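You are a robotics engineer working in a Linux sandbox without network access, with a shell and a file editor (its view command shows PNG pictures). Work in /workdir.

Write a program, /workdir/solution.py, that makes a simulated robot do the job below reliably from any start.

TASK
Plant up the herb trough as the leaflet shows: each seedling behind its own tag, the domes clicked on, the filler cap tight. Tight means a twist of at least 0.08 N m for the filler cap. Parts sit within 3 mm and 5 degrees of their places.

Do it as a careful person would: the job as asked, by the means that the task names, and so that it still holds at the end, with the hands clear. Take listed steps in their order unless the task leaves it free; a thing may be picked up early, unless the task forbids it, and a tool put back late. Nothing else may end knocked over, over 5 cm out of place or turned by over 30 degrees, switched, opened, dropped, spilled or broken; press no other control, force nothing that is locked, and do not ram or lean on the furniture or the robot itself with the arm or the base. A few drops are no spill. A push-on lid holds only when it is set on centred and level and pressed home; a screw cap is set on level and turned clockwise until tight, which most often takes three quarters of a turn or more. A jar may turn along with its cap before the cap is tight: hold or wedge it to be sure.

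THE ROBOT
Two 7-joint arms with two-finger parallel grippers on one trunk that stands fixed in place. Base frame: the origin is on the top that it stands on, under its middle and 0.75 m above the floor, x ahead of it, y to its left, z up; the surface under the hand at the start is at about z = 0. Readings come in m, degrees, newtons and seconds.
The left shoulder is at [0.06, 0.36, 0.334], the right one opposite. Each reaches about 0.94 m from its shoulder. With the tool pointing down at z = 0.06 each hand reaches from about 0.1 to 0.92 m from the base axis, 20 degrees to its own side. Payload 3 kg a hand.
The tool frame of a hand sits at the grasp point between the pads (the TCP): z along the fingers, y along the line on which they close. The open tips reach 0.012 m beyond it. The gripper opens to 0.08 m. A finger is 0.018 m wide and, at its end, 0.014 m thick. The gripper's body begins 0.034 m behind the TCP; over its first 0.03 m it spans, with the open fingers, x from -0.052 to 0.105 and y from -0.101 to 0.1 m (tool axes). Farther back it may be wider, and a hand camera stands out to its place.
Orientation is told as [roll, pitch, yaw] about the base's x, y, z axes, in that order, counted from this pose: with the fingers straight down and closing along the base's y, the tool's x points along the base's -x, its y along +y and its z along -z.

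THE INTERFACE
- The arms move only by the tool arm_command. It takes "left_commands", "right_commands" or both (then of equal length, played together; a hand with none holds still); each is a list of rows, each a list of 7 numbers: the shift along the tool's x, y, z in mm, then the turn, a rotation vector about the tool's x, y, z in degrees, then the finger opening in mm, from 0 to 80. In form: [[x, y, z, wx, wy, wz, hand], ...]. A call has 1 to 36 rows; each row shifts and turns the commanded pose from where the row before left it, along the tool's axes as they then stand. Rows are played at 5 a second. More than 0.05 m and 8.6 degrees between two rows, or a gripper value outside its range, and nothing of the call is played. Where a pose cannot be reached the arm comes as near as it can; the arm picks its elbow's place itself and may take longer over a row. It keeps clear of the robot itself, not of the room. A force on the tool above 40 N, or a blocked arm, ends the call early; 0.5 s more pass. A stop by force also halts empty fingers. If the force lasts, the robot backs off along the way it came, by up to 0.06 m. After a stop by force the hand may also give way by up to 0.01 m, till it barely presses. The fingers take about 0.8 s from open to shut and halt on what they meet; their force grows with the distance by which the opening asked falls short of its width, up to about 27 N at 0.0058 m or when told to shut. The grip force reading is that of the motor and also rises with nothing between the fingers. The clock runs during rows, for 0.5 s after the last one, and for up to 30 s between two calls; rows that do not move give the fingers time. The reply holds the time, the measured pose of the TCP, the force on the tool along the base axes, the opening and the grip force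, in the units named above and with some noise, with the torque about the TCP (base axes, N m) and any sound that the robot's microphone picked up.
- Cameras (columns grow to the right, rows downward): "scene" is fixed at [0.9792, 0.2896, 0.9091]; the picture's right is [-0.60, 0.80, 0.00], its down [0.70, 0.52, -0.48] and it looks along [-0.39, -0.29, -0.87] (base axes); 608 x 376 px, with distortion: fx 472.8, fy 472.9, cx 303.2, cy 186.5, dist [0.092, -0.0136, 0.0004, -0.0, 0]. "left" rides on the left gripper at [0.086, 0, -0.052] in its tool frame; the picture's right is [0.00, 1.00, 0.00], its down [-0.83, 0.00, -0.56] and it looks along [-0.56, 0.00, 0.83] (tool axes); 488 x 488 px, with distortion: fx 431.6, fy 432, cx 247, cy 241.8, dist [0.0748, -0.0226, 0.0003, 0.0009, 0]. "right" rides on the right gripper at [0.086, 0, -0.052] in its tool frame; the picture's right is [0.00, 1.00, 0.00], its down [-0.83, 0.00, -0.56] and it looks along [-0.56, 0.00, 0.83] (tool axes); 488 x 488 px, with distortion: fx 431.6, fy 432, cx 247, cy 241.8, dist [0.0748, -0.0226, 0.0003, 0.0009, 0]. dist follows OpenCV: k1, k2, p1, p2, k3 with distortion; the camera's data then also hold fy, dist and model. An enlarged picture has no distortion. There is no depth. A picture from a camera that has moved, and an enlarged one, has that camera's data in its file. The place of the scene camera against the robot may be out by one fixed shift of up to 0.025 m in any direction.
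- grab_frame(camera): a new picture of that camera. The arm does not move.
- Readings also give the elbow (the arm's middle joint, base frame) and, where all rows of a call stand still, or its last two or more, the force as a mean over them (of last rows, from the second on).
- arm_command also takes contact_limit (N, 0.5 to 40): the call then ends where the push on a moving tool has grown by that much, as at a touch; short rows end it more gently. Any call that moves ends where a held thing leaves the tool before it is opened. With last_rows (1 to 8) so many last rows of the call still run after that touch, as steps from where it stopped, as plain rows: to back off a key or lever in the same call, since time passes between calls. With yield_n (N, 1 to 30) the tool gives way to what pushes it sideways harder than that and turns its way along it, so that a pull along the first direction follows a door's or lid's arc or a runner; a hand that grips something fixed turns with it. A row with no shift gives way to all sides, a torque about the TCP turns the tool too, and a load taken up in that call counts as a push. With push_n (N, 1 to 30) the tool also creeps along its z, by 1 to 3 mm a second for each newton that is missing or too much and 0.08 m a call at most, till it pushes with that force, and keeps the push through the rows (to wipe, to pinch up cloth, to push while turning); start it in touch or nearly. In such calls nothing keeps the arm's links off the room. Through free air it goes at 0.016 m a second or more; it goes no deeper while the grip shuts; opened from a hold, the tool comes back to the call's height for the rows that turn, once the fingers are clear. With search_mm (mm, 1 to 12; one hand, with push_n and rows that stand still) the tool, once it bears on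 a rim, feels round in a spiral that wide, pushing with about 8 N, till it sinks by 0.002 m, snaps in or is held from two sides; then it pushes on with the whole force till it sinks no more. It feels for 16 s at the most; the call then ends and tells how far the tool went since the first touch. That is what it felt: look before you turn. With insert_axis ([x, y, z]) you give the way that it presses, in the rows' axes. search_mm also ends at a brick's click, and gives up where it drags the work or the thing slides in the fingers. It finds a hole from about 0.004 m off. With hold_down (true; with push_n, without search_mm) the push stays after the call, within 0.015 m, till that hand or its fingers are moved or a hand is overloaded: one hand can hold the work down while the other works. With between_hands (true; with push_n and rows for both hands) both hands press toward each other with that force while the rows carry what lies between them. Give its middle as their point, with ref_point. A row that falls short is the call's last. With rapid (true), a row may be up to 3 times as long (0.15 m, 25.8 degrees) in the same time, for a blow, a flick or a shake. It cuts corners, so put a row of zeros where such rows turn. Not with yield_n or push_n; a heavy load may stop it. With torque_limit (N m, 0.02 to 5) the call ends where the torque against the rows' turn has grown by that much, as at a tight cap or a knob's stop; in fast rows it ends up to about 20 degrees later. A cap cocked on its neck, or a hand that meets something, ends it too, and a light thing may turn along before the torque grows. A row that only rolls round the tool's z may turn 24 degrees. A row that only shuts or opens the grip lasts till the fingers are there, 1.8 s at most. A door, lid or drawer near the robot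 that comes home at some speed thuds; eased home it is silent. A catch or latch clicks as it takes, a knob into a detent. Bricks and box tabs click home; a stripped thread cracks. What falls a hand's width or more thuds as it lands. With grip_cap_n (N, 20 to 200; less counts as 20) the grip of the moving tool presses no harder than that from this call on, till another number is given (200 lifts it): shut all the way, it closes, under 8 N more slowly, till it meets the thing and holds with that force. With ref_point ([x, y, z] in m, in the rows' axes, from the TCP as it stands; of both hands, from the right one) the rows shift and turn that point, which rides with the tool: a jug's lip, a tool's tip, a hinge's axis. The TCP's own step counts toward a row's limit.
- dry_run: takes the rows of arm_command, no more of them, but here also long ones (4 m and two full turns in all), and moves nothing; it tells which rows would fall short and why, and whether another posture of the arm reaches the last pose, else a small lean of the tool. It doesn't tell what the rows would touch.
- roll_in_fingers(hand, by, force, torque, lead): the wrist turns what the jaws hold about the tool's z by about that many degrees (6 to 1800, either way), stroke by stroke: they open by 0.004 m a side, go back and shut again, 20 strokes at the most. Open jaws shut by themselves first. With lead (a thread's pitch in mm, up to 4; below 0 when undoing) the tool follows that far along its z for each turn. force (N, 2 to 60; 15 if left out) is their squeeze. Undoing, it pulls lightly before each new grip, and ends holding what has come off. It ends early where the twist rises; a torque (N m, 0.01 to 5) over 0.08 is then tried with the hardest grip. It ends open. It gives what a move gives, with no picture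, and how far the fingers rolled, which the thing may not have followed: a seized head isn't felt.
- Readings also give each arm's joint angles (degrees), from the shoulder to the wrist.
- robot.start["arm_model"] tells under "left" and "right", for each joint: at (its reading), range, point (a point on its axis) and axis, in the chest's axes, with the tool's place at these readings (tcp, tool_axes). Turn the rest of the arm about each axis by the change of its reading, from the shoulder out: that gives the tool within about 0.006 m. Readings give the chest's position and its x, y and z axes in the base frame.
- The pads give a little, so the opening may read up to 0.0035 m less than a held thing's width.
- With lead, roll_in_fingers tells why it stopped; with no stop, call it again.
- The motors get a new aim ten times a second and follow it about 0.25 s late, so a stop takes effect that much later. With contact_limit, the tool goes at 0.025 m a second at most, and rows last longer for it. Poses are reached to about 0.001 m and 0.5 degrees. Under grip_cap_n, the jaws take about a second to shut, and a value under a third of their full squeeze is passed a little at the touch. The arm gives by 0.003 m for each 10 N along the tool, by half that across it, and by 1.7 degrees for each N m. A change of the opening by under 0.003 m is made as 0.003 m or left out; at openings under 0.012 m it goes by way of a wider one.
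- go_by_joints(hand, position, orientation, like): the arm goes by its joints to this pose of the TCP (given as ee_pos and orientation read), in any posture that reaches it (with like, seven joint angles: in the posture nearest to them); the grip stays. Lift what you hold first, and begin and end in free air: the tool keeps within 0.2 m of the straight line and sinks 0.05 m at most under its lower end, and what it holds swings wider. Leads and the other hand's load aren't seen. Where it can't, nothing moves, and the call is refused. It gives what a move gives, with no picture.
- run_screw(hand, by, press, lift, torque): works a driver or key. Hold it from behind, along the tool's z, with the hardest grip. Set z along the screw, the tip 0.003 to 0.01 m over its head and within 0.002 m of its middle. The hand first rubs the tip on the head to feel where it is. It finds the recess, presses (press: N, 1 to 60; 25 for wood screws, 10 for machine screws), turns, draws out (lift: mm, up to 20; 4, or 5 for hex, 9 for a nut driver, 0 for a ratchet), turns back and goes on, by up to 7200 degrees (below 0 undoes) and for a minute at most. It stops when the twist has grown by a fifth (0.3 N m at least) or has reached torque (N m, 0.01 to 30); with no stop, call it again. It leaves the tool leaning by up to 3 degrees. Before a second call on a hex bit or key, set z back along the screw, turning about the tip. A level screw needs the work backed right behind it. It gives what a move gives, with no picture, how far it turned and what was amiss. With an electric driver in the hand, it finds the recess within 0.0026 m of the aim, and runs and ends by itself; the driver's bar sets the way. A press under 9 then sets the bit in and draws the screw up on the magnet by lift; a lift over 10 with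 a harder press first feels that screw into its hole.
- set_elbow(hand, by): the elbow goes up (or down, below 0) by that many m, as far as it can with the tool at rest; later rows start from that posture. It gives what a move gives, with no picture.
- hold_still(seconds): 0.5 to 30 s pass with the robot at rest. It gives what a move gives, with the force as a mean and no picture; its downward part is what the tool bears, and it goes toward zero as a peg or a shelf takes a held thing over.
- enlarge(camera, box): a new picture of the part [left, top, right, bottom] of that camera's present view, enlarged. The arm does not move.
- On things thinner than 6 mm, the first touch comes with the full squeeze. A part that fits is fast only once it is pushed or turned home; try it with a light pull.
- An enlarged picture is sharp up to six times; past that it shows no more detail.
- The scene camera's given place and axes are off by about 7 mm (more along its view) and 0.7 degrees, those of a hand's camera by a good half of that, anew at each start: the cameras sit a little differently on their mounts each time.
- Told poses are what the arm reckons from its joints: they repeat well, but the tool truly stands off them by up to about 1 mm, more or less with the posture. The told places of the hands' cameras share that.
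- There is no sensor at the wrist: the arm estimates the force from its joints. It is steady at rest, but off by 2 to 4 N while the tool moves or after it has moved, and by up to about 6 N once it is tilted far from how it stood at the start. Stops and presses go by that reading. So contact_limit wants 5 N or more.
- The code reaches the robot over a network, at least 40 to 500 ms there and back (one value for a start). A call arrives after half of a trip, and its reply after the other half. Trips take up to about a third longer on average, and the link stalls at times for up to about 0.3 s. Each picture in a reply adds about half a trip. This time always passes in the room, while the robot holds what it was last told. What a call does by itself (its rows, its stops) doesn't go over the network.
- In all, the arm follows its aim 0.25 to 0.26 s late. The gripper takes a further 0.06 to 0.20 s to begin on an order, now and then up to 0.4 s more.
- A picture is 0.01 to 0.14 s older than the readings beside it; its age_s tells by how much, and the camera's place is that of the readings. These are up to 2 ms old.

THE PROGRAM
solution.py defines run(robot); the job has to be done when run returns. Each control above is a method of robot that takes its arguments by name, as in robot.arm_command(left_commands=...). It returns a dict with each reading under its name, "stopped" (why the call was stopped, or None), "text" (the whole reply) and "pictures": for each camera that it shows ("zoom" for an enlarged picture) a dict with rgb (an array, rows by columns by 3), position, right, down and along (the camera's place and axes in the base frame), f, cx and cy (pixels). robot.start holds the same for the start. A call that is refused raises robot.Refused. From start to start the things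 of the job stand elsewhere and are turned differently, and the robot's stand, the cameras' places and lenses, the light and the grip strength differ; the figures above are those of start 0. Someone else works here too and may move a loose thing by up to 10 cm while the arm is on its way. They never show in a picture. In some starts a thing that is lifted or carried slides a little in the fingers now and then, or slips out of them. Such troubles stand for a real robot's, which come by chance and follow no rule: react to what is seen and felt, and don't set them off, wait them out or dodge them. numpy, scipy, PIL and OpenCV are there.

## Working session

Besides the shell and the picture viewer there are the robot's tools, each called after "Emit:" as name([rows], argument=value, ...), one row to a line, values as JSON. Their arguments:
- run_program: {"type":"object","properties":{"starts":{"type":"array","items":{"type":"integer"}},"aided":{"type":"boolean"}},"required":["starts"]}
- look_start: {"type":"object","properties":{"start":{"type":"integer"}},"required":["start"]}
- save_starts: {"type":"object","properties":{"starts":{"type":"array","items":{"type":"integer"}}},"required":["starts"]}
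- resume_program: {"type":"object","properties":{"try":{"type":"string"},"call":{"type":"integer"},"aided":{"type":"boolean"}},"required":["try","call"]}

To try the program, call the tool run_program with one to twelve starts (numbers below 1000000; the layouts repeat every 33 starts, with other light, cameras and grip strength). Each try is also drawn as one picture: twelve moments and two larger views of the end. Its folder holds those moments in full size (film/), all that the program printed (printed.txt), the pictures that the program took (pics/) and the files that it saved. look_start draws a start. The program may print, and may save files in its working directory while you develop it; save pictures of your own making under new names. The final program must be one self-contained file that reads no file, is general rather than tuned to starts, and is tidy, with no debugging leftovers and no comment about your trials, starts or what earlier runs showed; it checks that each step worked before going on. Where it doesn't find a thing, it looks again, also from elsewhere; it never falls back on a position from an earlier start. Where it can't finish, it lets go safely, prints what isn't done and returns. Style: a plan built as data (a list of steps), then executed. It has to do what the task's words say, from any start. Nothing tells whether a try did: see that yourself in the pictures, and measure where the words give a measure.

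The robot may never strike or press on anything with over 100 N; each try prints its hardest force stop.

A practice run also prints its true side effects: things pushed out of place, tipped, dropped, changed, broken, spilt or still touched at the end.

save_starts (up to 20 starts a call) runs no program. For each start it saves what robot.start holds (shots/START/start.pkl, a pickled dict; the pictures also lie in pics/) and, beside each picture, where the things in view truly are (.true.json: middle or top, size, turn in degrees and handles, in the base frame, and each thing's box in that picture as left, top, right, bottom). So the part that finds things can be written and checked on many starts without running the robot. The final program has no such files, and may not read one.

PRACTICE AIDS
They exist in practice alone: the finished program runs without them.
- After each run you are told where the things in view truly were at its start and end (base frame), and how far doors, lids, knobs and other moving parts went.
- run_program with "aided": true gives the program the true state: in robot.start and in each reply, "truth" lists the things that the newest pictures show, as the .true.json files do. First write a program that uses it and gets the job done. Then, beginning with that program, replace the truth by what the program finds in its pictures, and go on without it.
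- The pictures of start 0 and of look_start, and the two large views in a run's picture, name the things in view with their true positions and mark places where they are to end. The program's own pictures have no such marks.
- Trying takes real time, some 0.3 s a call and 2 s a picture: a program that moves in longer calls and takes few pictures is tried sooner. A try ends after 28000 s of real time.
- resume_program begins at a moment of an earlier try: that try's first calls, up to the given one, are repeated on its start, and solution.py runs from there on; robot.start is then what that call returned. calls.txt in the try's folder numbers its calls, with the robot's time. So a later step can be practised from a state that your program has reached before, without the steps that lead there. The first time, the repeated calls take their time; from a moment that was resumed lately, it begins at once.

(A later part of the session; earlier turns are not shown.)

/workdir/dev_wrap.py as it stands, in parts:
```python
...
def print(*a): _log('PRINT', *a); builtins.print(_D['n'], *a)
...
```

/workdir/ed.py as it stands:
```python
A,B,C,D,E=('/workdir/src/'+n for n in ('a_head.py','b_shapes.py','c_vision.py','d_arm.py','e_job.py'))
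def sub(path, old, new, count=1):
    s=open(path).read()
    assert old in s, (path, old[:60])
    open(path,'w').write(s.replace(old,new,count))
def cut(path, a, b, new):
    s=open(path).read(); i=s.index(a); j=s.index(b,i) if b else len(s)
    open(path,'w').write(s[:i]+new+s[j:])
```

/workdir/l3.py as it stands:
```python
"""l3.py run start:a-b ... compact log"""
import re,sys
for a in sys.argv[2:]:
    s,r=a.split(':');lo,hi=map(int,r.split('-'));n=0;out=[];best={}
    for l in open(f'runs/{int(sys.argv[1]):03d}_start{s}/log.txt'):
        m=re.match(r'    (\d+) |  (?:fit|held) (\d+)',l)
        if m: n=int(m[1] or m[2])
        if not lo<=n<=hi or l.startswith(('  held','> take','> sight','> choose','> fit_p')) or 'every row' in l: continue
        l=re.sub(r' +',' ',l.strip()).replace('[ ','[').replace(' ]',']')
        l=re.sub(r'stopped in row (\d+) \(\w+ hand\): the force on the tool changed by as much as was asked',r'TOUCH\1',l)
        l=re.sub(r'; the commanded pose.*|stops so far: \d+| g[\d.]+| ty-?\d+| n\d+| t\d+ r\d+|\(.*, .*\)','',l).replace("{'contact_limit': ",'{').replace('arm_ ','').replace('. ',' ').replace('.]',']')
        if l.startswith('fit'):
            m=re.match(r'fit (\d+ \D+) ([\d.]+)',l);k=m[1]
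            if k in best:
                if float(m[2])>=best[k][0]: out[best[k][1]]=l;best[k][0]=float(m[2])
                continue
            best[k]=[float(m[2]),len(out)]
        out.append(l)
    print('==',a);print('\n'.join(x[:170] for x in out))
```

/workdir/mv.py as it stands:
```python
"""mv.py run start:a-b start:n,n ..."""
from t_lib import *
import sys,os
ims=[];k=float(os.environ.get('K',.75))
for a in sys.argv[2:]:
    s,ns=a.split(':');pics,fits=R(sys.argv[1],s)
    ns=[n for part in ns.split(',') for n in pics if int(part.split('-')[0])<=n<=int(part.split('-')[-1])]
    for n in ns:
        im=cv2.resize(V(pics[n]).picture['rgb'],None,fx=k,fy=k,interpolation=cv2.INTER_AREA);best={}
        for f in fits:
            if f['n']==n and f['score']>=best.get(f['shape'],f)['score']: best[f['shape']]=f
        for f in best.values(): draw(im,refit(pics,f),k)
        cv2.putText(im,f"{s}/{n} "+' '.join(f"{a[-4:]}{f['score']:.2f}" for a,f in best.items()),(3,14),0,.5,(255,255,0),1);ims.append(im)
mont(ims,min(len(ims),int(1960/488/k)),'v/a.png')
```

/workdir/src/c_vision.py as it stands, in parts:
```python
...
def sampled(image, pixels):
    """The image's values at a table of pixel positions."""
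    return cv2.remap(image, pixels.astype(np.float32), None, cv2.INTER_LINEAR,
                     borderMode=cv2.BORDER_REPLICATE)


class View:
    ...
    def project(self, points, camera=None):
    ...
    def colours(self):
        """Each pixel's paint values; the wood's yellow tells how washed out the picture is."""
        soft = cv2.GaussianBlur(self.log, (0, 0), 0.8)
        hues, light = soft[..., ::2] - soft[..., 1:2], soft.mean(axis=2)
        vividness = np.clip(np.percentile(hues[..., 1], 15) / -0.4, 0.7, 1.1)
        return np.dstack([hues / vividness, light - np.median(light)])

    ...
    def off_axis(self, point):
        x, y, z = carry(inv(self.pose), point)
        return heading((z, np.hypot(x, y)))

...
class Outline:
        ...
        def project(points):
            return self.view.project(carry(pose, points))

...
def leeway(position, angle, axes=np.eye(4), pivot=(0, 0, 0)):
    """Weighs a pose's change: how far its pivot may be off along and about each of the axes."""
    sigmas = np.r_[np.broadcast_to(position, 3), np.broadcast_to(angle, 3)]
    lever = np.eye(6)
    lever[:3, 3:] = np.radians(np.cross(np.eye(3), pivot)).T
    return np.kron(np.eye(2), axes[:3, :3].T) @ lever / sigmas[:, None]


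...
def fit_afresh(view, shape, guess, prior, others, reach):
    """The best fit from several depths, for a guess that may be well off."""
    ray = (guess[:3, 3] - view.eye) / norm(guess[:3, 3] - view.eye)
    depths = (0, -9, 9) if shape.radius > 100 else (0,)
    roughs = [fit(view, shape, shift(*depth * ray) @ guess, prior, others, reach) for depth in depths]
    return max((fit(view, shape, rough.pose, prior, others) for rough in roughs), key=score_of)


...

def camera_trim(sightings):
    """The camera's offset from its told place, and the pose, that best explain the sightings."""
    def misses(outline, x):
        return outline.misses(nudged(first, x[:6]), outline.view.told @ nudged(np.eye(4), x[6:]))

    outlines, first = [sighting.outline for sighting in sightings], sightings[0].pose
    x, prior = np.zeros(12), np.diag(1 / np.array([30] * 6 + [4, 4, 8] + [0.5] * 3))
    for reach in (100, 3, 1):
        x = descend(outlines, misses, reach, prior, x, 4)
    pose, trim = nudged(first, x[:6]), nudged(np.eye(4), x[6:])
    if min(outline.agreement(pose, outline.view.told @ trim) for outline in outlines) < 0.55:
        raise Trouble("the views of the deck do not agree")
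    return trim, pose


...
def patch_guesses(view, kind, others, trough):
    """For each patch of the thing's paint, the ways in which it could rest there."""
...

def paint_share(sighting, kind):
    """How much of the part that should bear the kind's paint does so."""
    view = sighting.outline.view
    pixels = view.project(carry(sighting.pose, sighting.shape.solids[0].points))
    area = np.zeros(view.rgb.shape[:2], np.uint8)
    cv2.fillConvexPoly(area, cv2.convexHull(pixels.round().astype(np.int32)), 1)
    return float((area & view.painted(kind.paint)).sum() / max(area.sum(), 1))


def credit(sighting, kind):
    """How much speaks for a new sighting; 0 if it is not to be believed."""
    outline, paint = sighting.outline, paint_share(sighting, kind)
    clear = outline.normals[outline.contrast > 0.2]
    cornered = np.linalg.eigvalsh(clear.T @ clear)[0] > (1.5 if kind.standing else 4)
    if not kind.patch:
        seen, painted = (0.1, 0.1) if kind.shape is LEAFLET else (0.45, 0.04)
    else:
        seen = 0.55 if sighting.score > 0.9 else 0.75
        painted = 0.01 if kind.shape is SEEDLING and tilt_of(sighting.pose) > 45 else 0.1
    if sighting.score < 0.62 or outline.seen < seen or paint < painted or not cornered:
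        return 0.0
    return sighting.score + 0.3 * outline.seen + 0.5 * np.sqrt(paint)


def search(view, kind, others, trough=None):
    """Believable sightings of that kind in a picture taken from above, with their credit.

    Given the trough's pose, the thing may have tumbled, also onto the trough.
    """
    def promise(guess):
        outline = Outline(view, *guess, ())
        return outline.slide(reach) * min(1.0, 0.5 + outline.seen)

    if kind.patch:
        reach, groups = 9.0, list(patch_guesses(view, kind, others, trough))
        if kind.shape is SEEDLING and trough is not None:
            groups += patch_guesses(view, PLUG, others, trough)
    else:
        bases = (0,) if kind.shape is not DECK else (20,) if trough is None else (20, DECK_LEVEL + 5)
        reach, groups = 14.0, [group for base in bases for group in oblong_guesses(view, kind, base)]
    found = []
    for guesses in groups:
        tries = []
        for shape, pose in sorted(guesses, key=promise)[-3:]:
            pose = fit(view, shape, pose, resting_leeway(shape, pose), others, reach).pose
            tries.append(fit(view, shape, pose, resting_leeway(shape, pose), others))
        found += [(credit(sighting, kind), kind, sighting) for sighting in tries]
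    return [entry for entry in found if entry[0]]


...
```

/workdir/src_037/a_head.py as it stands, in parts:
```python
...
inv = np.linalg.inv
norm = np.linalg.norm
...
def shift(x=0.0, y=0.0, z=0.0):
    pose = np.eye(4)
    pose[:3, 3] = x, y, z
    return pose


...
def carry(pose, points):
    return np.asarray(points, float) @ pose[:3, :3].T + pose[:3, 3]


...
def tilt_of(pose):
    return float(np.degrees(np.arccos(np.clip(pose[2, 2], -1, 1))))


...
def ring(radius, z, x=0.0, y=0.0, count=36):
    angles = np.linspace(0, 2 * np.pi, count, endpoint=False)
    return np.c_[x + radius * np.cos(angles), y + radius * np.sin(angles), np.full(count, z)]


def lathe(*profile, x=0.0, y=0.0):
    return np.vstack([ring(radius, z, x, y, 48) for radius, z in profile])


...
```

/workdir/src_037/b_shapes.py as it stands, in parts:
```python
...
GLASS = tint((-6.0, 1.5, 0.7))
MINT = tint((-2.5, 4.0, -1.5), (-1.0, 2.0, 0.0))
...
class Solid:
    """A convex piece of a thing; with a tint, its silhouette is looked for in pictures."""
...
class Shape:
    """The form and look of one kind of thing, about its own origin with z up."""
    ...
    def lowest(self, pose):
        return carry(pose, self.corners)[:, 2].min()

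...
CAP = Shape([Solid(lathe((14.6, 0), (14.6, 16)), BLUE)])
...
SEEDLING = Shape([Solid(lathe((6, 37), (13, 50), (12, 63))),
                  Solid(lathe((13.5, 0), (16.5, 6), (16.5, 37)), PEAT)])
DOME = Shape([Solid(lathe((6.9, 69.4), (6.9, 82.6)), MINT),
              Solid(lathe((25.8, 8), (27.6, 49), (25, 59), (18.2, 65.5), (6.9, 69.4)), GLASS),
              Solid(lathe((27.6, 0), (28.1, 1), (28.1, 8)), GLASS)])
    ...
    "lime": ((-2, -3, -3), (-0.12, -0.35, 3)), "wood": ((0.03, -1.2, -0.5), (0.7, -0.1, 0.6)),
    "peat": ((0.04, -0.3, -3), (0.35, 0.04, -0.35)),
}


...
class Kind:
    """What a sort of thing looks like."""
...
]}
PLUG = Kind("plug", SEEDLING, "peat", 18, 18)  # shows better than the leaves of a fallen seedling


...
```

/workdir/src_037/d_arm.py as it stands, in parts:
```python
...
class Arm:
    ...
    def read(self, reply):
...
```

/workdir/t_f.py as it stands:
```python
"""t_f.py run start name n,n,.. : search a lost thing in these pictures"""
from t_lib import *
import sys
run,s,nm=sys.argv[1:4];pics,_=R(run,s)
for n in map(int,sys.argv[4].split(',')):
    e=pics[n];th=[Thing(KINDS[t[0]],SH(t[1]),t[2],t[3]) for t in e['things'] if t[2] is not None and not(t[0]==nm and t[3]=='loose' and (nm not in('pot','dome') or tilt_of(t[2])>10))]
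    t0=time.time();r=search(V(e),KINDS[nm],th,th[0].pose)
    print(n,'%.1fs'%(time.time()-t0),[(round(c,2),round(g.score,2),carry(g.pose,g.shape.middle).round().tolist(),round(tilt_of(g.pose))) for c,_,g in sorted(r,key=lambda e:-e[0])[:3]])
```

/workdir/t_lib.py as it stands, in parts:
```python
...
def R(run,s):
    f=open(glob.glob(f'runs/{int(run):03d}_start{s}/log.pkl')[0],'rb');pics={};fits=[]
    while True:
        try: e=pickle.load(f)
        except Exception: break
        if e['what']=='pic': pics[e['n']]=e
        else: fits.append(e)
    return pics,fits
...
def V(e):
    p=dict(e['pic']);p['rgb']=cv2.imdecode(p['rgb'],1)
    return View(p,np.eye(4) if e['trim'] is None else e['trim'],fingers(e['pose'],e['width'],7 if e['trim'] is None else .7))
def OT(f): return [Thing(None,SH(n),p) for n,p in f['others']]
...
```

View /workdir/v/a.png

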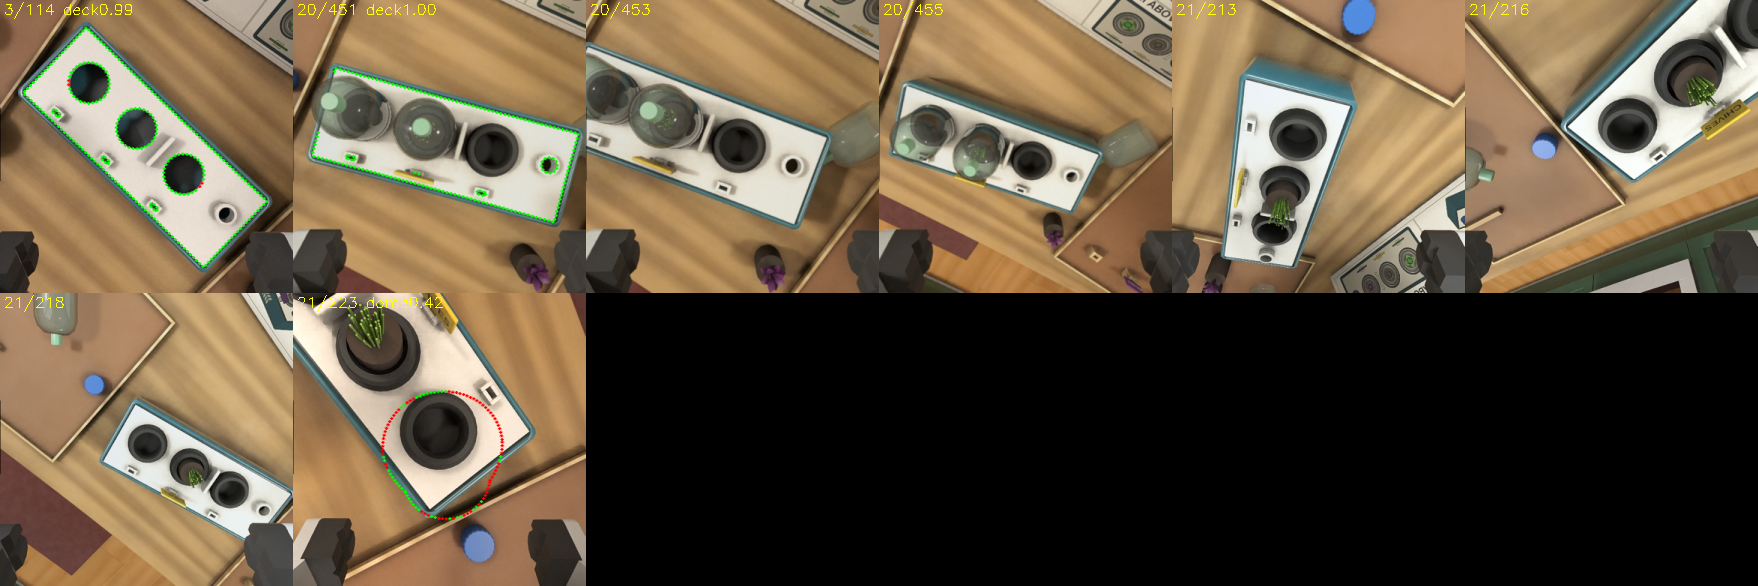

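```bash
cd /workdir && python l3.py 39 1:46-66 | grep -v "^[0-9]* [rl] " | cut -c1-150; cat > t_t.py <<'E'
"""t_t.py run start word a b : true places over time"""
from t_lib import *
import sys
run,s,w,a,b=sys.argv[1:6];pics,_=R(run,s);seen=[]
for n,e in pics.items():
    for t in e['truth']:
        c=np.array(t['centre'])*1000
        if w in t['name'] and all(norm(c-o)>3 for o in seen):
            seen.append(c)
            if int(a)<=n<=int(b): print(n,t['name'],c.round(),t['tilt'],round(t['yaw']))
E
python t_t.py 39 5 wick 313 470; echo;  python t_t.py 39 12 wick 295 560; echo; python t_t.py 39 3 cap 100 400; K=.6 python mv.py 39 1:44-56 20:456-475
```

```text
== 1:46-66
55 go_b r 0 {'hand': 'right', 'position': [0.430853280195244, -0.3252543556096703, 0.4090532047297727], 'orientation': [-0.38667516465415613, 34.26176
61 go_b l 0 {'hand': 'left', 'position': [0.3995, 0.5585, 0.3593], 'orientation': [-0.1, 0.0, -0.30000000000000004], 'like': [-26.7, -32.6, 0.0, 142.6
scene trough [516.2 -9.1 -17.2] y93.8 l[0 0]
scene deck [510.2 -55 68.7] y86.1 l[-0.2 -0.3]
> inspect deck
315 wick pot [ 577. -148.   88.] 62 77
356 wick pot [ 487. -523.   74.] 69 -163
359 wick pot [ 520. -172.  252.] 47 59
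376 wick pot [421. -59.  66.] 0 -82
378 wick pot [419. -60.  42.] 0 -82
385 wick pot [420. -61.  27.] 0 -83
397 wick pot [419. -60.  71.] 0 -83
399 wick pot [ 539. -117.  112.] 1 -115
401 wick pot [ 737. -112.   31.] 44 112
401 wick pot [ 538. -116.   92.] 0 -115
406 wick pot [ 935.  -32. -723.] 73 66
406 wick pot [ 538. -117.   48.] 0 -115

297 wick pot [1330.   20. -719.] 0 161
377 wick pot [ 578. -338.   77.] 0 85
379 wick pot [ 476. -139.  111.] 0 84
381 wick pot [ 475. -139.   92.] 0 84
386 wick pot [ 476. -139.   48.] 0 84
407 wick pot [ 487. -296.   76.] 177 -65
410 wick pot [ 519. -160.  255.] 64 -38
426 wick pot [620. -19.  66.] 0 -90
428 wick pot [620. -19.  41.] 1 -90
435 wick pot [620. -19.  27.] 0 -90
447 wick pot [620. -18.  72.] 1 -89
450 wick pot [675. -74.  23.] 73 -119
495 wick pot [675. -74.  68.] 74 -122
498 wick pot [490. -71. 113.] 1 34
500 wick pot [490. -71.  93.] 1 33
505 wick pot [491. -71.  48.] 0 34

109 filler cap [ 460. -249.   59.] 0 128
112 filler cap [435. -23.  14.] 0 70
```

View /workdir/v/a.png

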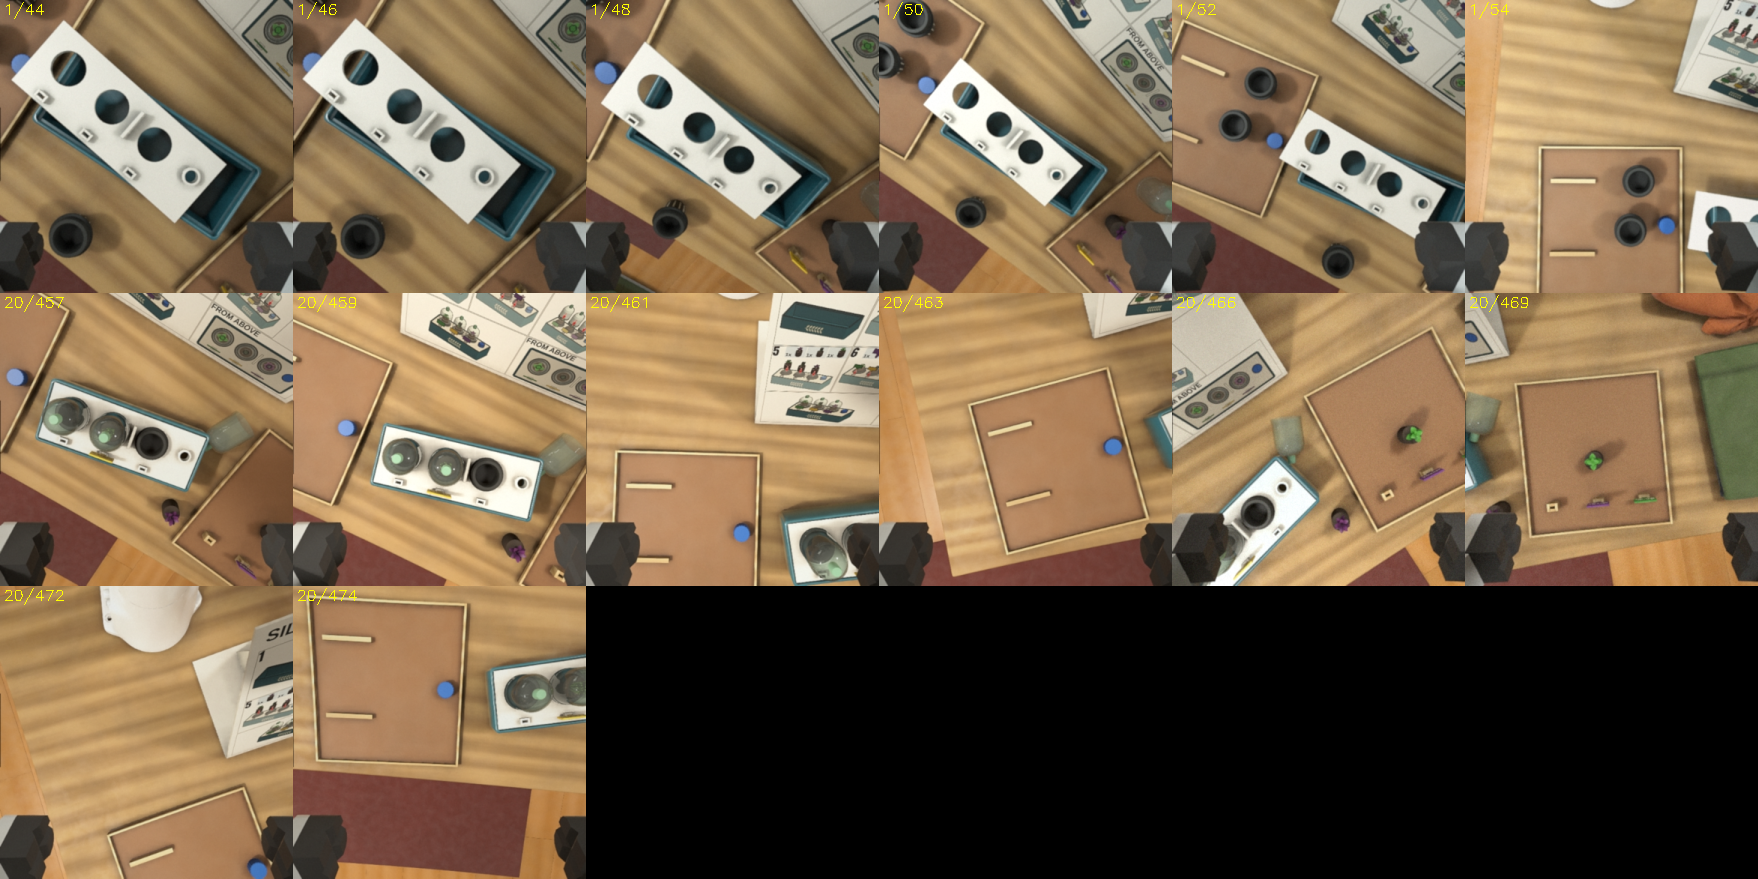

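```bash
cd /workdir && cat > t_c.py <<'E'
from t_lib import *
rows=[]
for run,s in [(39,20),(39,21),(39,22),(39,32),(39,5),(32,4),(32,11),(32,14),(32,28),(37,62),(37,64),(37,65)]:
    pics,fits=R(run,s);k=0
    for f in fits:
        if f['shape']=='dome' and f['ctx']=='inspect' and f['score']>.65 and f['n']>k and DOME.lowest(f['pose'])<15:
            k=f['n'];v=V(pics[k]);u=v.project(carry(f['pose'],[[0,0,35]]))[0].astype(int)
            c=v.colours[u[1]-25:u[1]+25,u[0]-25:u[0]+25].reshape(-1,3)
            print(run,s,k,np.percentile(c,15,0),np.percentile(c,85,0),'wood',np.median(v.colours.reshape(-1,3),0)[:2])
E
python t_c.py
```

```text
39 20 241 [ 0.02 -0.23 -0.  ] [ 0.04 -0.19  0.11] wood [ 0.12 -0.22]
39 20 361 [ 0.02 -0.23 -0.  ] [ 0.04 -0.19  0.11] wood [ 0.12 -0.23]
39 20 392 [-0.   -0.16  0.01] [ 0.02 -0.14  0.06] wood [ 0.22 -0.35]
39 22 207 [-0.03 -0.2  -0.04] [-0.01 -0.16  0.05] wood [ 0.03 -0.12]
39 22 238 [-0.04 -0.12  0.05] [-0.02 -0.1   0.11] wood [ 0.26 -0.31]
39 22 306 [ 0.   -0.16  0.11] [ 0.03 -0.12  0.18] wood [ 0.22 -0.3 ]
39 22 394 [-0.01 -0.17  0.03] [ 0.03 -0.11  0.19] wood [ 0.23 -0.34]
39 22 425 [-0.01 -0.17  0.03] [ 0.04 -0.11  0.17] wood [ 0.24 -0.35]
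39 22 531 [ 0.01 -0.17  0.04] [ 0.03 -0.15  0.08] wood [ 0.29 -0.35]
39 32 222 [ 0.01 -0.21 -0.05] [ 0.03 -0.17  0.03] wood [ 0.21 -0.35]
39 32 298 [ 0.03 -0.22 -0.03] [ 0.07 -0.2   0.04] wood [ 0.25 -0.35]
39 32 353 [ 0.01 -0.2  -0.05] [ 0.03 -0.16  0.03] wood [ 0.21 -0.36]
39 32 421 [ 0.03 -0.22 -0.04] [ 0.06 -0.19  0.03] wood [ 0.25 -0.35]
39 32 458 [ 0.03 -0.22 -0.04] [ 0.06 -0.2   0.03] wood [ 0.25 -0.35]
39 32 541 [ 0.01 -0.22  0.01] [ 0.02 -0.19  0.06] wood [ 0.2  -0.37]
39 32 603 [ 0.   -0.2  -0.06] [ 0.03 -0.16  0.02] wood [ 0.22 -0.36]
39 32 688 [ 0.02 -0.26 -0.06] [ 0.06 -0.2   0.04] wood [ 0.17 -0.33]
39 32 721 [ 0.03 -0.2  -0.01] [ 0.05 -0.16  0.07] wood [ 0.23 -0.34]
37 62 382 [ 0.01 -0.18  0.02] [ 0.04 -0.16  0.05] wood [ 0.24 -0.34]
37 64 363 [ 0.02 -0.18 -0.05] [ 0.05 -0.14  0.05] wood [ 0.24 -0.32]
37 65 357 [ 0.03 -0.18  0.03] [ 0.05 -0.16  0.08] wood [ 0.28 -0.34]
```

```bash
cd /workdir && python l3.py 39 5:104-112 17:112-150 | grep -v "^[0-9]* [rl] \|go_b" | cut -c1-150; python t_t.py 39 8 cap 100 204;  K=.6 python mv.py 39 5:107-111 12:103-107 8:124-128,188-196 17:116-122
```

```text
== 5:104-112
fit 104 deck 0.99 1.00 [553 -95.3 54.3] y72.8 l[0.3 0.2] d [-0 -0 0] ERR [2 4.7 -5.7] tt0
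trims []
scene pot None
missing ['pot']
> inspect filler cap
> pick right filler cap at5.5 lean0
fit 111 filler cap 0.00 0.00 [558.4 -291.1 5] y94.2 l[-0 0] d [0 0 0] ERR [0.4 0.9 0] tt0
PRINT filler cap: the filler cap is not where it was
> recover
== 17:112-150
fit 113 deck 1.00 0.96 [527.4 -59.5 60.4] y76.2 l[0 -0] d [0.6 -0.4 0.1] ERR [0.4 -0.5 0.4] tt0
SAVE c113
scene filler cap None
missing ['filler cap']
missing ['filler cap']
missing ['filler cap']
scene filler cap [465.3 -207.3 24.3] y-43.6 l[-148.2 86]
> inspect filler cap
fit 142 filler cap 0.85 0.64 [467.3 -204.1 16.3] y36.1 l[-172.6 -42.8] d [0.4 -3 4.2] ERR [0.2 0.2 0.3] tt180
> make_room filler cap
PRINT filler cap: the filler cap is out of reach
> recover
118 filler cap [ 542. -240.   58.] 0 82
121 filler cap [ 540. -190.   17.] 130 -99
176 filler cap [ 539. -191.   61.] 130 -99
179 filler cap [ 500. -418.   46.] 179 67
181 filler cap [ 500. -418.   22.] 178 67
187 filler cap [ 500. -419.   13.] 180 66
198 filler cap [ 500. -419.   58.] 180 66
200 filler cap [554.  74. 102.] 180 72
202 filler cap [555.  74.  82.] 180 71
```

View /workdir/v/a.png

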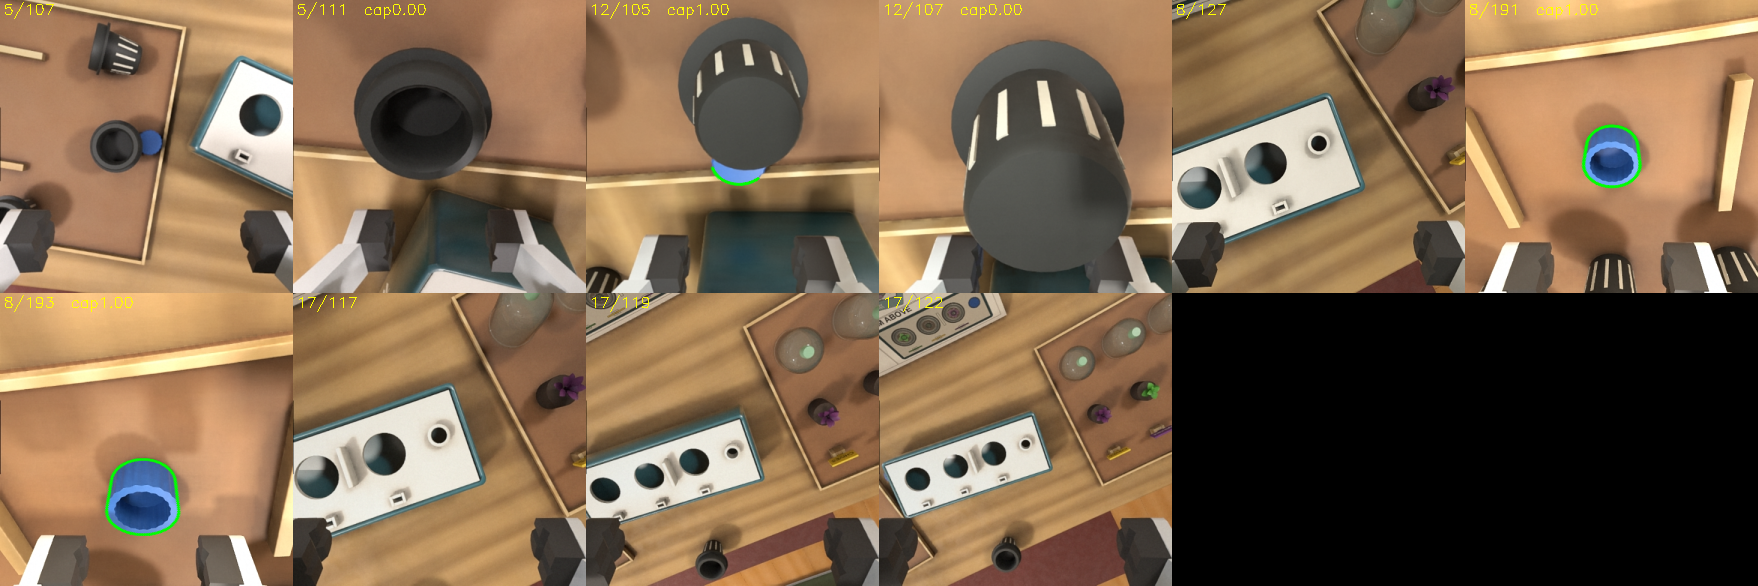

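```bash
cd /workdir && python l3.py 39 20:241-258 32:238-251,368-380 3:452-460 | grep -v "go_b\|dry" | cut -c1-150
```

```text
== 20:241-258
242 r 29 [419.6 -58 165.4] [-0.3 -0.4 135.2] F [-0.2 1.1 2.9] w79.9 j37
245 r 36 [396.1 -28.1 172.6] [0.1 19.8 -14.6] F [-0.9 -1 0.5] w79.9 j6
246 r 1 [396 -28.2 172.5] [0.1 19.8 -14.6] F [-1 -0.8 0.6] w79.9 j6
248 r 23 [378.8 -45.1 279.7] [0.2 20 60.1] F [0.4 0.1 0.7] w79.9 j11
fit 241 dome 0.89 1.00 [348.9 -15.8 30.5] y34.8 l[24.4 87.5] d [-0.8 0.5 5.7] ERR [-0.4 0.1 0.9] tt90
> make_room dome
> pick right dome at72 lean100
252 r 29 [417.1 -35.1 88.1] [-0.1 8.6 164.4] F [0.1 -1 2.1] w34.3 j6
fit 253 dome 0.90 0.80 [348.7 -16.3 26.7] y165.0 l[23.6 84.6] d [-0.1 0.1 -2.3] ERR [-0.6 -0.3 -0.8] tt90
254 r 8 {8} [421.3 -35.9 58.5] [-0.3 10.3 164.3] F [0.8 0.4 3.3] w34.3 j1
fit 255 dome 0.97 0.55 [348.6 -15.8 24.3] y160.6 l[23.7 83.3] d [-0.1 0.2 -1.5] ERR [-0.8 -0.1 -2.2] tt90
256 r 7 {8} [423.7 -36.5 33.8] [0.6 11 165] F [0.9 1.6 3.3] w34.3 j-2
257 r 3 [423.7 -36.6 34.1] [0.1 11.2 164.9] F [0.6 1.6 3.7] w25.8 j-3
258 r 3 [423.8 -36.5 34] [0.5 11 164.9] F [0.6 1.3 3.4] w34.0 j-2
PRINT dome: the fingers did not close on the dome
> recoverTraceback (most recent call last):
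  File "/workdir/l3.py", line 4, in <module>
    s,r=a.split(':');lo,hi=map(int,r.split('-'));n=0;out=[];best={}
                     ^^^^^
ValueError: invalid literal for int() with base 10: '251,368'
```

```bash
cd /workdir && python l3.py 39 32:244-251 32:372-380 3:454-460 | grep -v "go_b\|dry" | cut -c1-150; K=.6 python mv.py 39 20:255 32:248,377 3:458-460
```

```text
== 32:244-251
fit 244 dome 0.81 0.89 [522.9 200.4 218.5] y0.4 l[41.9 2] d [0.6 0.9 0.3] ERR [3.2 3.8 -5.8] tt44
245 r 2 [527.9 106.2 321.9] [42.1 1.5 0.9] F [-0.1 -0.5 0.6] w33.9 j13
246 r 8 {8} [525.9 129.3 297.9] [42.1 1.5 0.9] F [1.5 0 1.1] w33.9 j14
fit 247 dome 0.93 0.89 [523.8 199.6 222.2] y-0.3 l[43.5 -0.2] d [0.6 0.1 0.7] ERR [2.6 3.1 -2.9] tt44
248 r 2 [523.2 127.8 297] [43.7 0.2 -0.6] F [0.5 0.2 0.3] w33.9 j15
249 r 5 {8} [523 142.1 282.7] [43.7 0.2 -0.5] F [-0.3 -0.6 1.3] w33.9 j16
250 r 3 [523.2 141.4 283] [43.7 0.3 -0.7] F [-0.2 -1.6 1.4] w26.6 j16
251 r 3 [523.2 141.4 283] [43.6 0.1 -0.3] F [-0.7 0.1 1] w33.6 j16
PRINT dome: the fingers did not close on the dome
> recover
== 32:372-380
372 r 24 [518.1 29.4 360] [52.1 0.5 0.4] F [0.2 -1.4 1.1] w34.4 j8
373 r 6 [520.3 88.7 315.3] [52 -0.5 -0.4] F [0.2 -0.4 1] w34.4 j11
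fit 374 dome 0.96 0.90 [522.7 200.4 227.3] y0.0 l[51.1 0.5] d [2.7 1.8 -2.7] ERR [2 4.2 -2.7] tt51
375 r 2 [524.3 90.3 316.7] [50.5 0.7 0.1] F [0.3 0.4 1.1] w34.4 j11
376 r 9 {8} [523.8 117.1 294.5] [50.8 0.1 0.1] F [0.9 -1.6 2.1] w34.4 j12
fit 377 dome 0.93 0.90 [524 198.9 227.4] y-0.5 l[50.5 -0.4] d [0.1 -0.2 0.1] ERR [2.7 3.1 -2.4] tt51
378 r 6 {8} [524.1 134.7 280.6] [50.2 0.4 -0.3] F [0.2 -0.6 1.6] w34.4 j13
379 r 3 [524.3 134.4 280.5] [50.3 0.6 -0.5] F [0.8 -1.1 1.4] w26.3 j13
380 r 3 [524.2 134.4 280.5] [50.1 0.2 -0.5] F [0.4 -0.1 1.2] w34.4 j13
PRINT dome: the fingers did not close on the dome
> recover
== 3:454-460
> pick right pot at45.5 lean15
457 r 13 [398.9 -315.9 119.4] [-0.2 15.2 -16.4] F [-0.9 0 -2.2] w66.1 j-10
fit 458 pot 1.00 1.00 [385.5 -312.2 6.6] y-18.9 l[-0.4 -0.8] d [0.2 -0.1 -0] ERR [1.1 -1.1 1.1] tt0
459 r 8 {8} [392.7 -314.9 89.8] [-0.2 15.2 -16.9] F [1.6 -0.9 -1.6] w66.1 j-9
fit 460 pot 0.10 1.00 [396.7 -322.4 5.2] y-13.9 l[0 0] d [0.8 -0.9 -0.4] ERR [-52.3 52.6 -0.3] tt0
PRINT pot: the pot is not where it was
> recover
```

View /workdir/v/a.png

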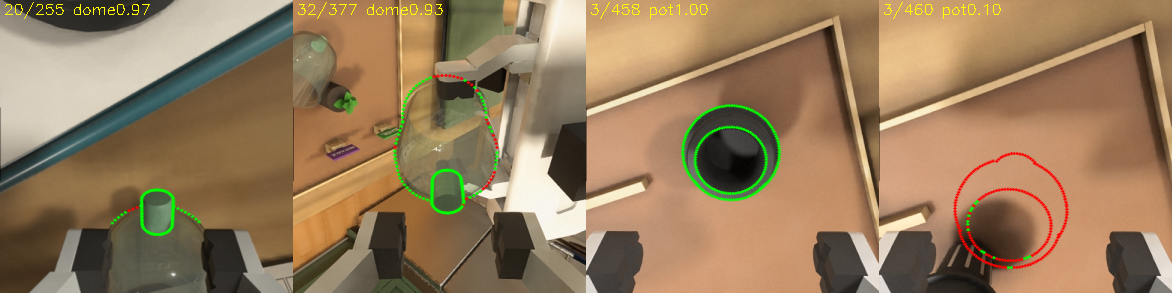

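```bash
cd /workdir && cat > t_h.py <<'E'
import glob,re,sys
for f in sorted(g for r in sys.argv[2:] for g in glob.glob(f'runs/{int(r):03d}_*/log.txt')):
    L=open(f).read().split('\n')
    for i,l in enumerate(L):
        if l.startswith('> hand_over'):
            last={};nm='';out=''
            for m in L[i+1:i+90]:
                if m.startswith(('> put_back','> set_in','PRINT')): out=m[:40] if 'PRINT' in m else '';break
                q=re.match(r'  fit (\d+) (\D+) ([\d.]+) .*ERR \[(.*)\]',m)
                if q:
                    nm=q[2]
                    if float(q[3])>=last.get(q[1],(0,))[0]: last[q[1]]=(float(q[3]),' '.join(q[4].split()))
            if sys.argv[1] in nm: print(f[6:8],f.split('start')[1][:-8],min(last),' | '.join('%.2f %s'%v for v in last.values()),out[6:])
E
python t_h.py dome 32 39
```

```text
32 0 376 0.69 1.1 -1.6 -0.4 | 0.74 0.7 -1.8 -1.9 | 0.61 0.6 -1.4 -1.8 | 0.56 -0.4 -1.1 -0.5 
32 11 496 0.71 -0.2 -1.4 -1.3 | 0.95 0.8 0.4 -1.9 | 0.90 1.5 0.3 -1.7 | 0.90 -0.5 -0.3 0.2 
32 14 393 0.53 -0.3 1.5 -3.3 | 0.93 0.5 2.6 -2.2 | 0.93 0.3 1.2 -2.4 | 0.88 1.4 0.9 -2. 
32 18 366 0.80 0.3 2.8 -1.3 | 0.94 1.3 -1.5 -1.6 | 0.69 0.7 -0.5 -0.9 | 0.70 -0.6 0. -0.7 
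32 22 357 0.83 0.3 2.5 -1. | 0.94 1.4 -0.9 -1.8 | 0.66 1.4 -0.1 -1.3 | 0.73 -0.1 -0.3 -0.8 
32 22 396 0.56 0.9 -1. -0.1 | 0.95 1.7 1.6 -2.4 | 0.91 1.3 0.2 -1.3 | 0.78 -0.8 0.4 0. 
32 28 346 0.81 -0.5 1.6 -0.4 | 0.85 -0. 0.6 0.5 | 0.84 1.3 0.2 -0.1 | 0.67 -0.1 0.7 0.7 
32 28 453 0.57 1.3 3.9 -6. | 0.95 1. 1.1 -2.4 | 0.87 0.6 0.2 -1.6 | 0.68 -0.6 0.1 -0.8 
32 4 364 0.79 0.1 -1.1 -1.5 | 0.83 -0.1 0.1 0.1 | 0.91 1.1 0.7 -0.9 | 0.66 0.4 0.8 -1.3 
32 5 386 0.73 0.6 -2.4 -1.7 | 0.95 2. 2. -1.8 | 0.90 1.7 1.4 -1. | 0.66 0. 0.6 -0.1 
32 9 386 0.59 1.6 1.8 2.3 | 0.97 2.1 2. -1.6 | 0.88 1.7 0.8 -0.9 | 0.60 1.1 0.2 -1.4 
39 20 410 0.59 0.3 1.4 -2. | 0.96 2.8 3.3 -2.7 | 0.88 2.8 1.4 -2.1 | 0.58 1.4 0.8 -1.7 
39 22 256 0.64 0.8 -1.7 -1.4 | 0.93 1.5 -3.6 -2.5 | 0.90 1.5 -3. -2.2 | 0.70 -0.7 -2.1 -0.6 
39 22 326 0.67 0.6 -1.2 -0.7 | 0.89 1.7 -3.6 -3.1 | 0.70 1.6 -3.2 -2.9 | 0.67 0.9 -3.2 -2.4 
39 22 443 0.61 0. 0.2 -6. | 0.96 2.1 2.4 -2.7 | 0.91 2. 1.2 -1.8 | 0.82 1.3 1.5 -1.6 
39 22 549 0.62 0.8 -0.1 2.5 | 0.94 2.6 4.9 -1.7 | 0.93 2.5 2.8 -0.3 | 0.85 2.1 2. -0.3 
39 32 241 0.63 -1.9 0.8 -8.5 | 0.81 3.2 3.8 -5.8 | 0.93 2.6 3.1 -2.9 dome: the fingers did not close on
39 32 371 0.56 -0.8 1.9 -0.8 | 0.96 2. 4.2 -2.7 | 0.93 2.7 3.1 -2.4 dome: the fingers did not close on
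39 32 477 0.55 0.6 -1.6 -1.7 | 0.87 2.6 -3.9 -2.7 | 0.65 0.5 -0.3 -1.4 | 0.66 -0. -0.4 -0.9 
39 32 621 0.64 -1.2 1.7 -7.5 | 0.94 2.8 5.2 -3. | 0.95 2.3 3.9 -2. | 0.82 1.1 1.7 -1.6 
39 32 740 0.61 1.1 -1.6 -0.4 | 0.92 1.6 -1.7 -2.8 | 0.89 2.4 -0.7 -3.1 | 0.64 1.1 -1.4 -2.5 
```

```bash
cd /workdir && cat > t_k.py <<'E'
from t_lib import *
import sys
cases={'stand':[],'hand':[],'lie':[]}
for run,ss in ((32,(0,4,5,9,11,14,18,22,28)),(39,(20,22,32))):
  for s in ss:
    pics,fits=R(run,s);best={}
    for f in fits:
        if f['shape']=='dome' and f['ctx'] in('pick','hand_over') and f['score']>best.get(f['n'],{'score':.55})['score']: best[f['n']]=f
    for n,f in best.items():
        c=carry(f['pose'],DOME.middle);q=min((np.array(t['centre'])*1000 for t in pics[n]['truth'] if 'dome' in t['name']),key=lambda x:norm(x-c))
        cases['hand' if f['ctx']=='hand_over' else 'stand' if tilt_of(f['pose'])<10 else 'lie'].append((V(pics[n]),shift(*(q-c))@f['pose'],OT(f),q))
def mk(r=6.9,z0=69.4,z1=82.6,k=1): return Shape([Solid(lathe((r,z0),(r,z1)),MINT),*[Solid(s.points*(k,k,1),GLASS) for s in DOME.solids[1:]]])
for p in ({},dict(r=6.75),dict(r=6.6),dict(r=6.75,z0=69.8),dict(r=6.75,z0=70.2),dict(z0=70.2),dict(r=6.75,z0=69.8,k=.985)):
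    sh=mk(**p);print(p)
    for nm,cs in cases.items():
        es=[];sc=[]
        for v,g,o,q in cs:
            sg=fit_afresh(v,sh,g,leeway(2,1.5),o,6);e=carry(sg.pose,DOME.middle)-q;es.append(e@(q-v.eye)/norm(q-v.eye));sc.append(sg.score)
        print('   ',nm,len(es),'%.2f +- %.2f score %.3f'%(np.mean(es),np.std(es),np.mean(sc)))
E
python t_k.py
```

```text
{}
    stand 76 1.32 +- 0.80 score 0.946
    hand 42 4.15 +- 1.37 score 0.815
    lie 54 -0.43 +- 1.14 score 0.833
{'r': 6.75}
    stand 76 -0.38 +- 0.65 score 0.945
    hand 42 2.46 +- 1.22 score 0.829
    lie 54 -0.69 +- 1.08 score 0.834
{'r': 6.6}
    stand 76 -2.09 +- 0.63 score 0.937
    hand 42 0.96 +- 1.18 score 0.827
    lie 54 -0.91 +- 1.23 score 0.832
{'r': 6.75, 'z0': 69.8}
    stand 76 -1.17 +- 0.66 score 0.941
    hand 42 1.73 +- 1.15 score 0.832
    lie 54 -0.75 +- 1.09 score 0.834
{'r': 6.75, 'z0': 70.2}
    stand 76 -1.86 +- 0.66 score 0.932
    hand 42 0.95 +- 1.10 score 0.828
    lie 54 -0.79 +- 1.08 score 0.831
{'z0': 70.2}
    stand 76 0.03 +- 0.70 score 0.943
    hand 42 2.81 +- 1.30 score 0.830
    lie 54 -0.52 +- 0.99 score 0.833
{'r': 6.75, 'z0': 69.8, 'k': 0.985}
    stand 76 -1.33 +- 0.67 score 0.946
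    hand 42 1.76 +- 1.06 score 0.824
    lie 54 -1.00 +- 1.19 score 0.816
```

```bash
cd /workdir && python - <<'E'
import glob,re
import numpy as np
rows=[]
for f in sorted(g for r in (34,35,36,39) for g in glob.glob(f'runs/{int(r):03d}_*/log.txt')):
    L=open(f).read().split('\n')
    for i,l in enumerate(L):
        if l.startswith('> inspect'):
            best=None
            for m in L[i+1:i+60]:
                if m.startswith(('>','PRINT')): break
                q=re.match(r'  fit (\d+) (\D+) ([\d.]+) ([\d.]+) .*ERR \[(.*)\]',m)
                if q and (not best or float(q[3])>best[0]): best=(float(q[3]),q[4],q[2],round(float(np.linalg.norm([float(x) for x in q[5].split()])),1),f[6:8],f.split('start')[1][:-8],q[1])
            if best: rows.append(best)
print(len(rows))
for r in sorted(rows):
    if r[0]<.64 or r[3]>3: print(*r,end=' | ')
E
```

```text
157
0.22 1.00 red kale tag 48.9 34 30 420 | 0.23 1.00 red kale tag 73.8 34 30 465 | 0.23 1.00 red kale tag 74.1 34 30 489 | 0.23 1.00 red kale tag 75.5 34 30 443 | 0.32 0.94 dome 199.0 39 21 341 | 0.32 0.95 dome 199.2 39 21 268 | 0.32 0.99 dome 198.3 39 21 324 | 0.32 1.00 dome 200.2 39 21 395 | 0.32 1.00 dome 201.3 39 21 306 | 0.32 1.00 dome 203.2 39 21 448 | 0.33 0.95 dome 199.0 39 21 360 | 0.33 0.99 dome 200.1 39 21 431 | 0.33 0.99 dome 200.5 39 21 251 | 0.33 1.00 dome 200.7 39 21 284 | 0.33 1.00 dome 201.3 39 21 377 | 0.33 1.00 dome 201.3 39 21 414 | 0.34 1.00 basil seedling 17.3 34 23 233 | 0.35 1.00 dome 202.0 39 21 232 | 0.36 1.00 dome 202.1 39 21 211 | 0.5 1.00 basil seedling 1.2 34 23 214 | 0.5 1.00 basil seedling 1.2 34 23 297 | 0.5 1.00 basil seedling 1.3 34 23 278 | 0.55 1.00 basil seedling 1.2 34 23 330 | 0.55 1.00 basil tag 2.6 34 29 255 | 0.57 1.00 basil tag 3.2 34 29 291 | 0.58 0.96 basil tag 2.4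 34 27 271 | 0.58 1.00 basil tag 2.5 34 29 279 | 0.6 1.00 basil seedling 1.5 34 24 432 | 0.6 1.00 basil tag 2.3 34 29 267 | 0.63 0.99 basil tag 18.7 34 31 266 | 0.64 1.00 basil tag 18.8 34 31 295 | 
```

```bash
cd /workdir && python - <<'E'
from ed import *
sub(B,"DOME = Shape([Solid(lathe((6.9, 69.4), (6.9, 82.6)), MINT),","DOME = Shape([Solid(lathe((6.75, 69.4), (6.75, 82.6)), MINT),")
sub(B,'''    "peat": ((0.04, -0.3, -3), (0.35, 0.04, -0.35)),
''','''    "peat": ((0.04, -0.3, -3), (0.35, 0.04, -0.35)),
    "glass": ((-0.08, -0.3, -0.25), (0.08, -0.07, 0.25)),
''')
sub(B,'''PLUG = Kind("plug", SEEDLING, "peat", 18, 18)  # shows better than the leaves of a fallen seedling
''','''# A fallen seedling or dome may show its body alone.
BODIES = [Kind("plug", SEEDLING, "peat", 18, 18), Kind("bell", DOME, "glass", 33, 28)]
''')
sub(C,'''        if kind.shape is SEEDLING and trough is not None:
            groups += patch_guesses(view, PLUG, others, trough)
''','''        for body in BODIES:
            if body.shape is kind.shape and trough is not None:
                groups += patch_guesses(view, body, others, trough)
''')
cut(C,'def paint_share','def credit','''def paint_share(sighting, kind):
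    """How much of the part that should bear the kind's paint does so."""
    view = sighting.outline.view
    pixels = view.project(carry(sighting.pose, sighting.shape.solids[kind in BODIES].points))
    area = np.zeros(view.rgb.shape[:2], np.uint8)
    cv2.fillConvexPoly(area, cv2.convexHull(pixels.round().astype(np.int32)), 1)
    return float((area & view.painted(kind.paint)).sum() / max(area.sum(), 1))


''')
sub(C,'''        painted = 0.01 if kind.shape is SEEDLING and tilt_of(sighting.pose) > 45 else 0.1
''','''        painted = 0.1
        if tilt_of(sighting.pose) > 45 and any(
                body.shape is kind.shape and paint_share(sighting, body) > 0.4 for body in BODIES):
            painted = 0.01 * (kind.shape is SEEDLING)
''')
sub(C,'''def camera_trim(sightings):''','''def hollowness(view, pose):
    """How much darker the middle of a cap's near end is than its rim."""
    end = 2 * CAP.middle[2] * (carry(inv(pose), view.eye)[2] > 0)
    rim, middle = (sampled(view.log, view.project(carry(pose, ring(radius, end)))[None])
                   for radius in (12.8, 8))
    return np.median(abs(rim - middle))


def camera_trim(sightings):''')
E
cat > t_cap.py <<'E'
from t_lib import *
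up=[]
for d in sorted(glob.glob('runs/03[279]_start*')):
    run,s=int(d[5:8]),d.split('start')[1];pics,fits=R(run,s);out=[]
    for n,e in pics.items():
        t=[t for t in e['things'] if t[0]=='filler cap'][0];q=[x for x in e['truth'] if 'cap' in x['name']]
        if t[2] is None or t[3]!='loose' or e['trim'] is None: continue
        v=V(e)
        if v.off_axis(t[2][:3,3])>8 or norm(v.eye-t[2][:3,3])<200: continue
        sg=fit_afresh(v,CAP,t[2],leeway(3,1.5),(),6)
        if sg.score<.6: continue
        tt=q[0]['tilt'] if q else 0;el=carry(inv(sg.pose),v.eye);h=hollowness(v,sg.pose)
        if tt<5: up.append(round(float(h),3))
        else: out.append(f'{n}:t{tt} m{tilt_of(sg.pose):.0f} c{el[2]/norm(el):.1f} {h:.2f}')
    if out: print(run,s,' | '.join(out[:14]))
print(len(up),sorted(up)[-8:])
E
python t_cap.py; python t_f.py 39 20 dome 455,457,459,466
```

```text
39 12 165:t180 m0 c1.0 0.62 | 189:t180 m0 c1.0 0.66 | 237:t180 m0 c1.0 0.63
39 17 140:t180 m174 c-1.0 0.81 | 144:t180 m177 c-0.9 0.59 | 146:t180 m177 c-0.8 1.25 | 149:t180 m175 c-1.0 0.71 | 154:t180 m176 c-1.0 0.87 | 158:t180 m177 c-0.9 0.61 | 160:t180 m177 c-0.8 1.22 | 162:t180 m176 c-1.0 0.66 | 167:t180 m178 c-1.0 0.74 | 171:t180 m179 c-0.8 0.58 | 174:t180 m179 c-0.8 1.29 | 177:t180 m176 c-1.0 0.69 | 182:t180 m179 c-1.0 0.75 | 186:t180 m180 c-0.8 0.58
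39 5 160:t180 m176 c-1.0 0.68 | 162:t180 m176 c-1.0 0.66 | 164:t180 m177 c-0.9 0.94 | 167:t180 m176 c-0.8 0.90 | 169:t180 m177 c-1.0 0.68
39 8 153:t130 m49 c0.7 0.79 | 155:t130 m52 c0.5 0.55 | 157:t130 m49 c0.9 0.79 | 162:t130 m49 c0.8 0.75 | 187:t180 m0 c1.0 0.69 | 237:t180 m0 c1.0 0.65 | 285:t180 m0 c1.0 0.69 | 296:t180 m0 c1.0 0.70
43 [0.034, 0.035, 0.036, 0.036, 0.038, 0.043, 0.046, 0.047]
455 8.7s []
457 10.0s []
459 11.4s [(np.float64(1.25), 0.69, [541.0, -198.0, 103.0], 145)]
466 11.5s [(np.float64(1.15), 0.85, [447.0, 55.0, 32.0], 92), (np.float64(1.15), 0.85, [447.0, 55.0, 32.0], 92), (np.float64(1.0), 0.72, [450.0, 54.0, 34.0], 117)]
```

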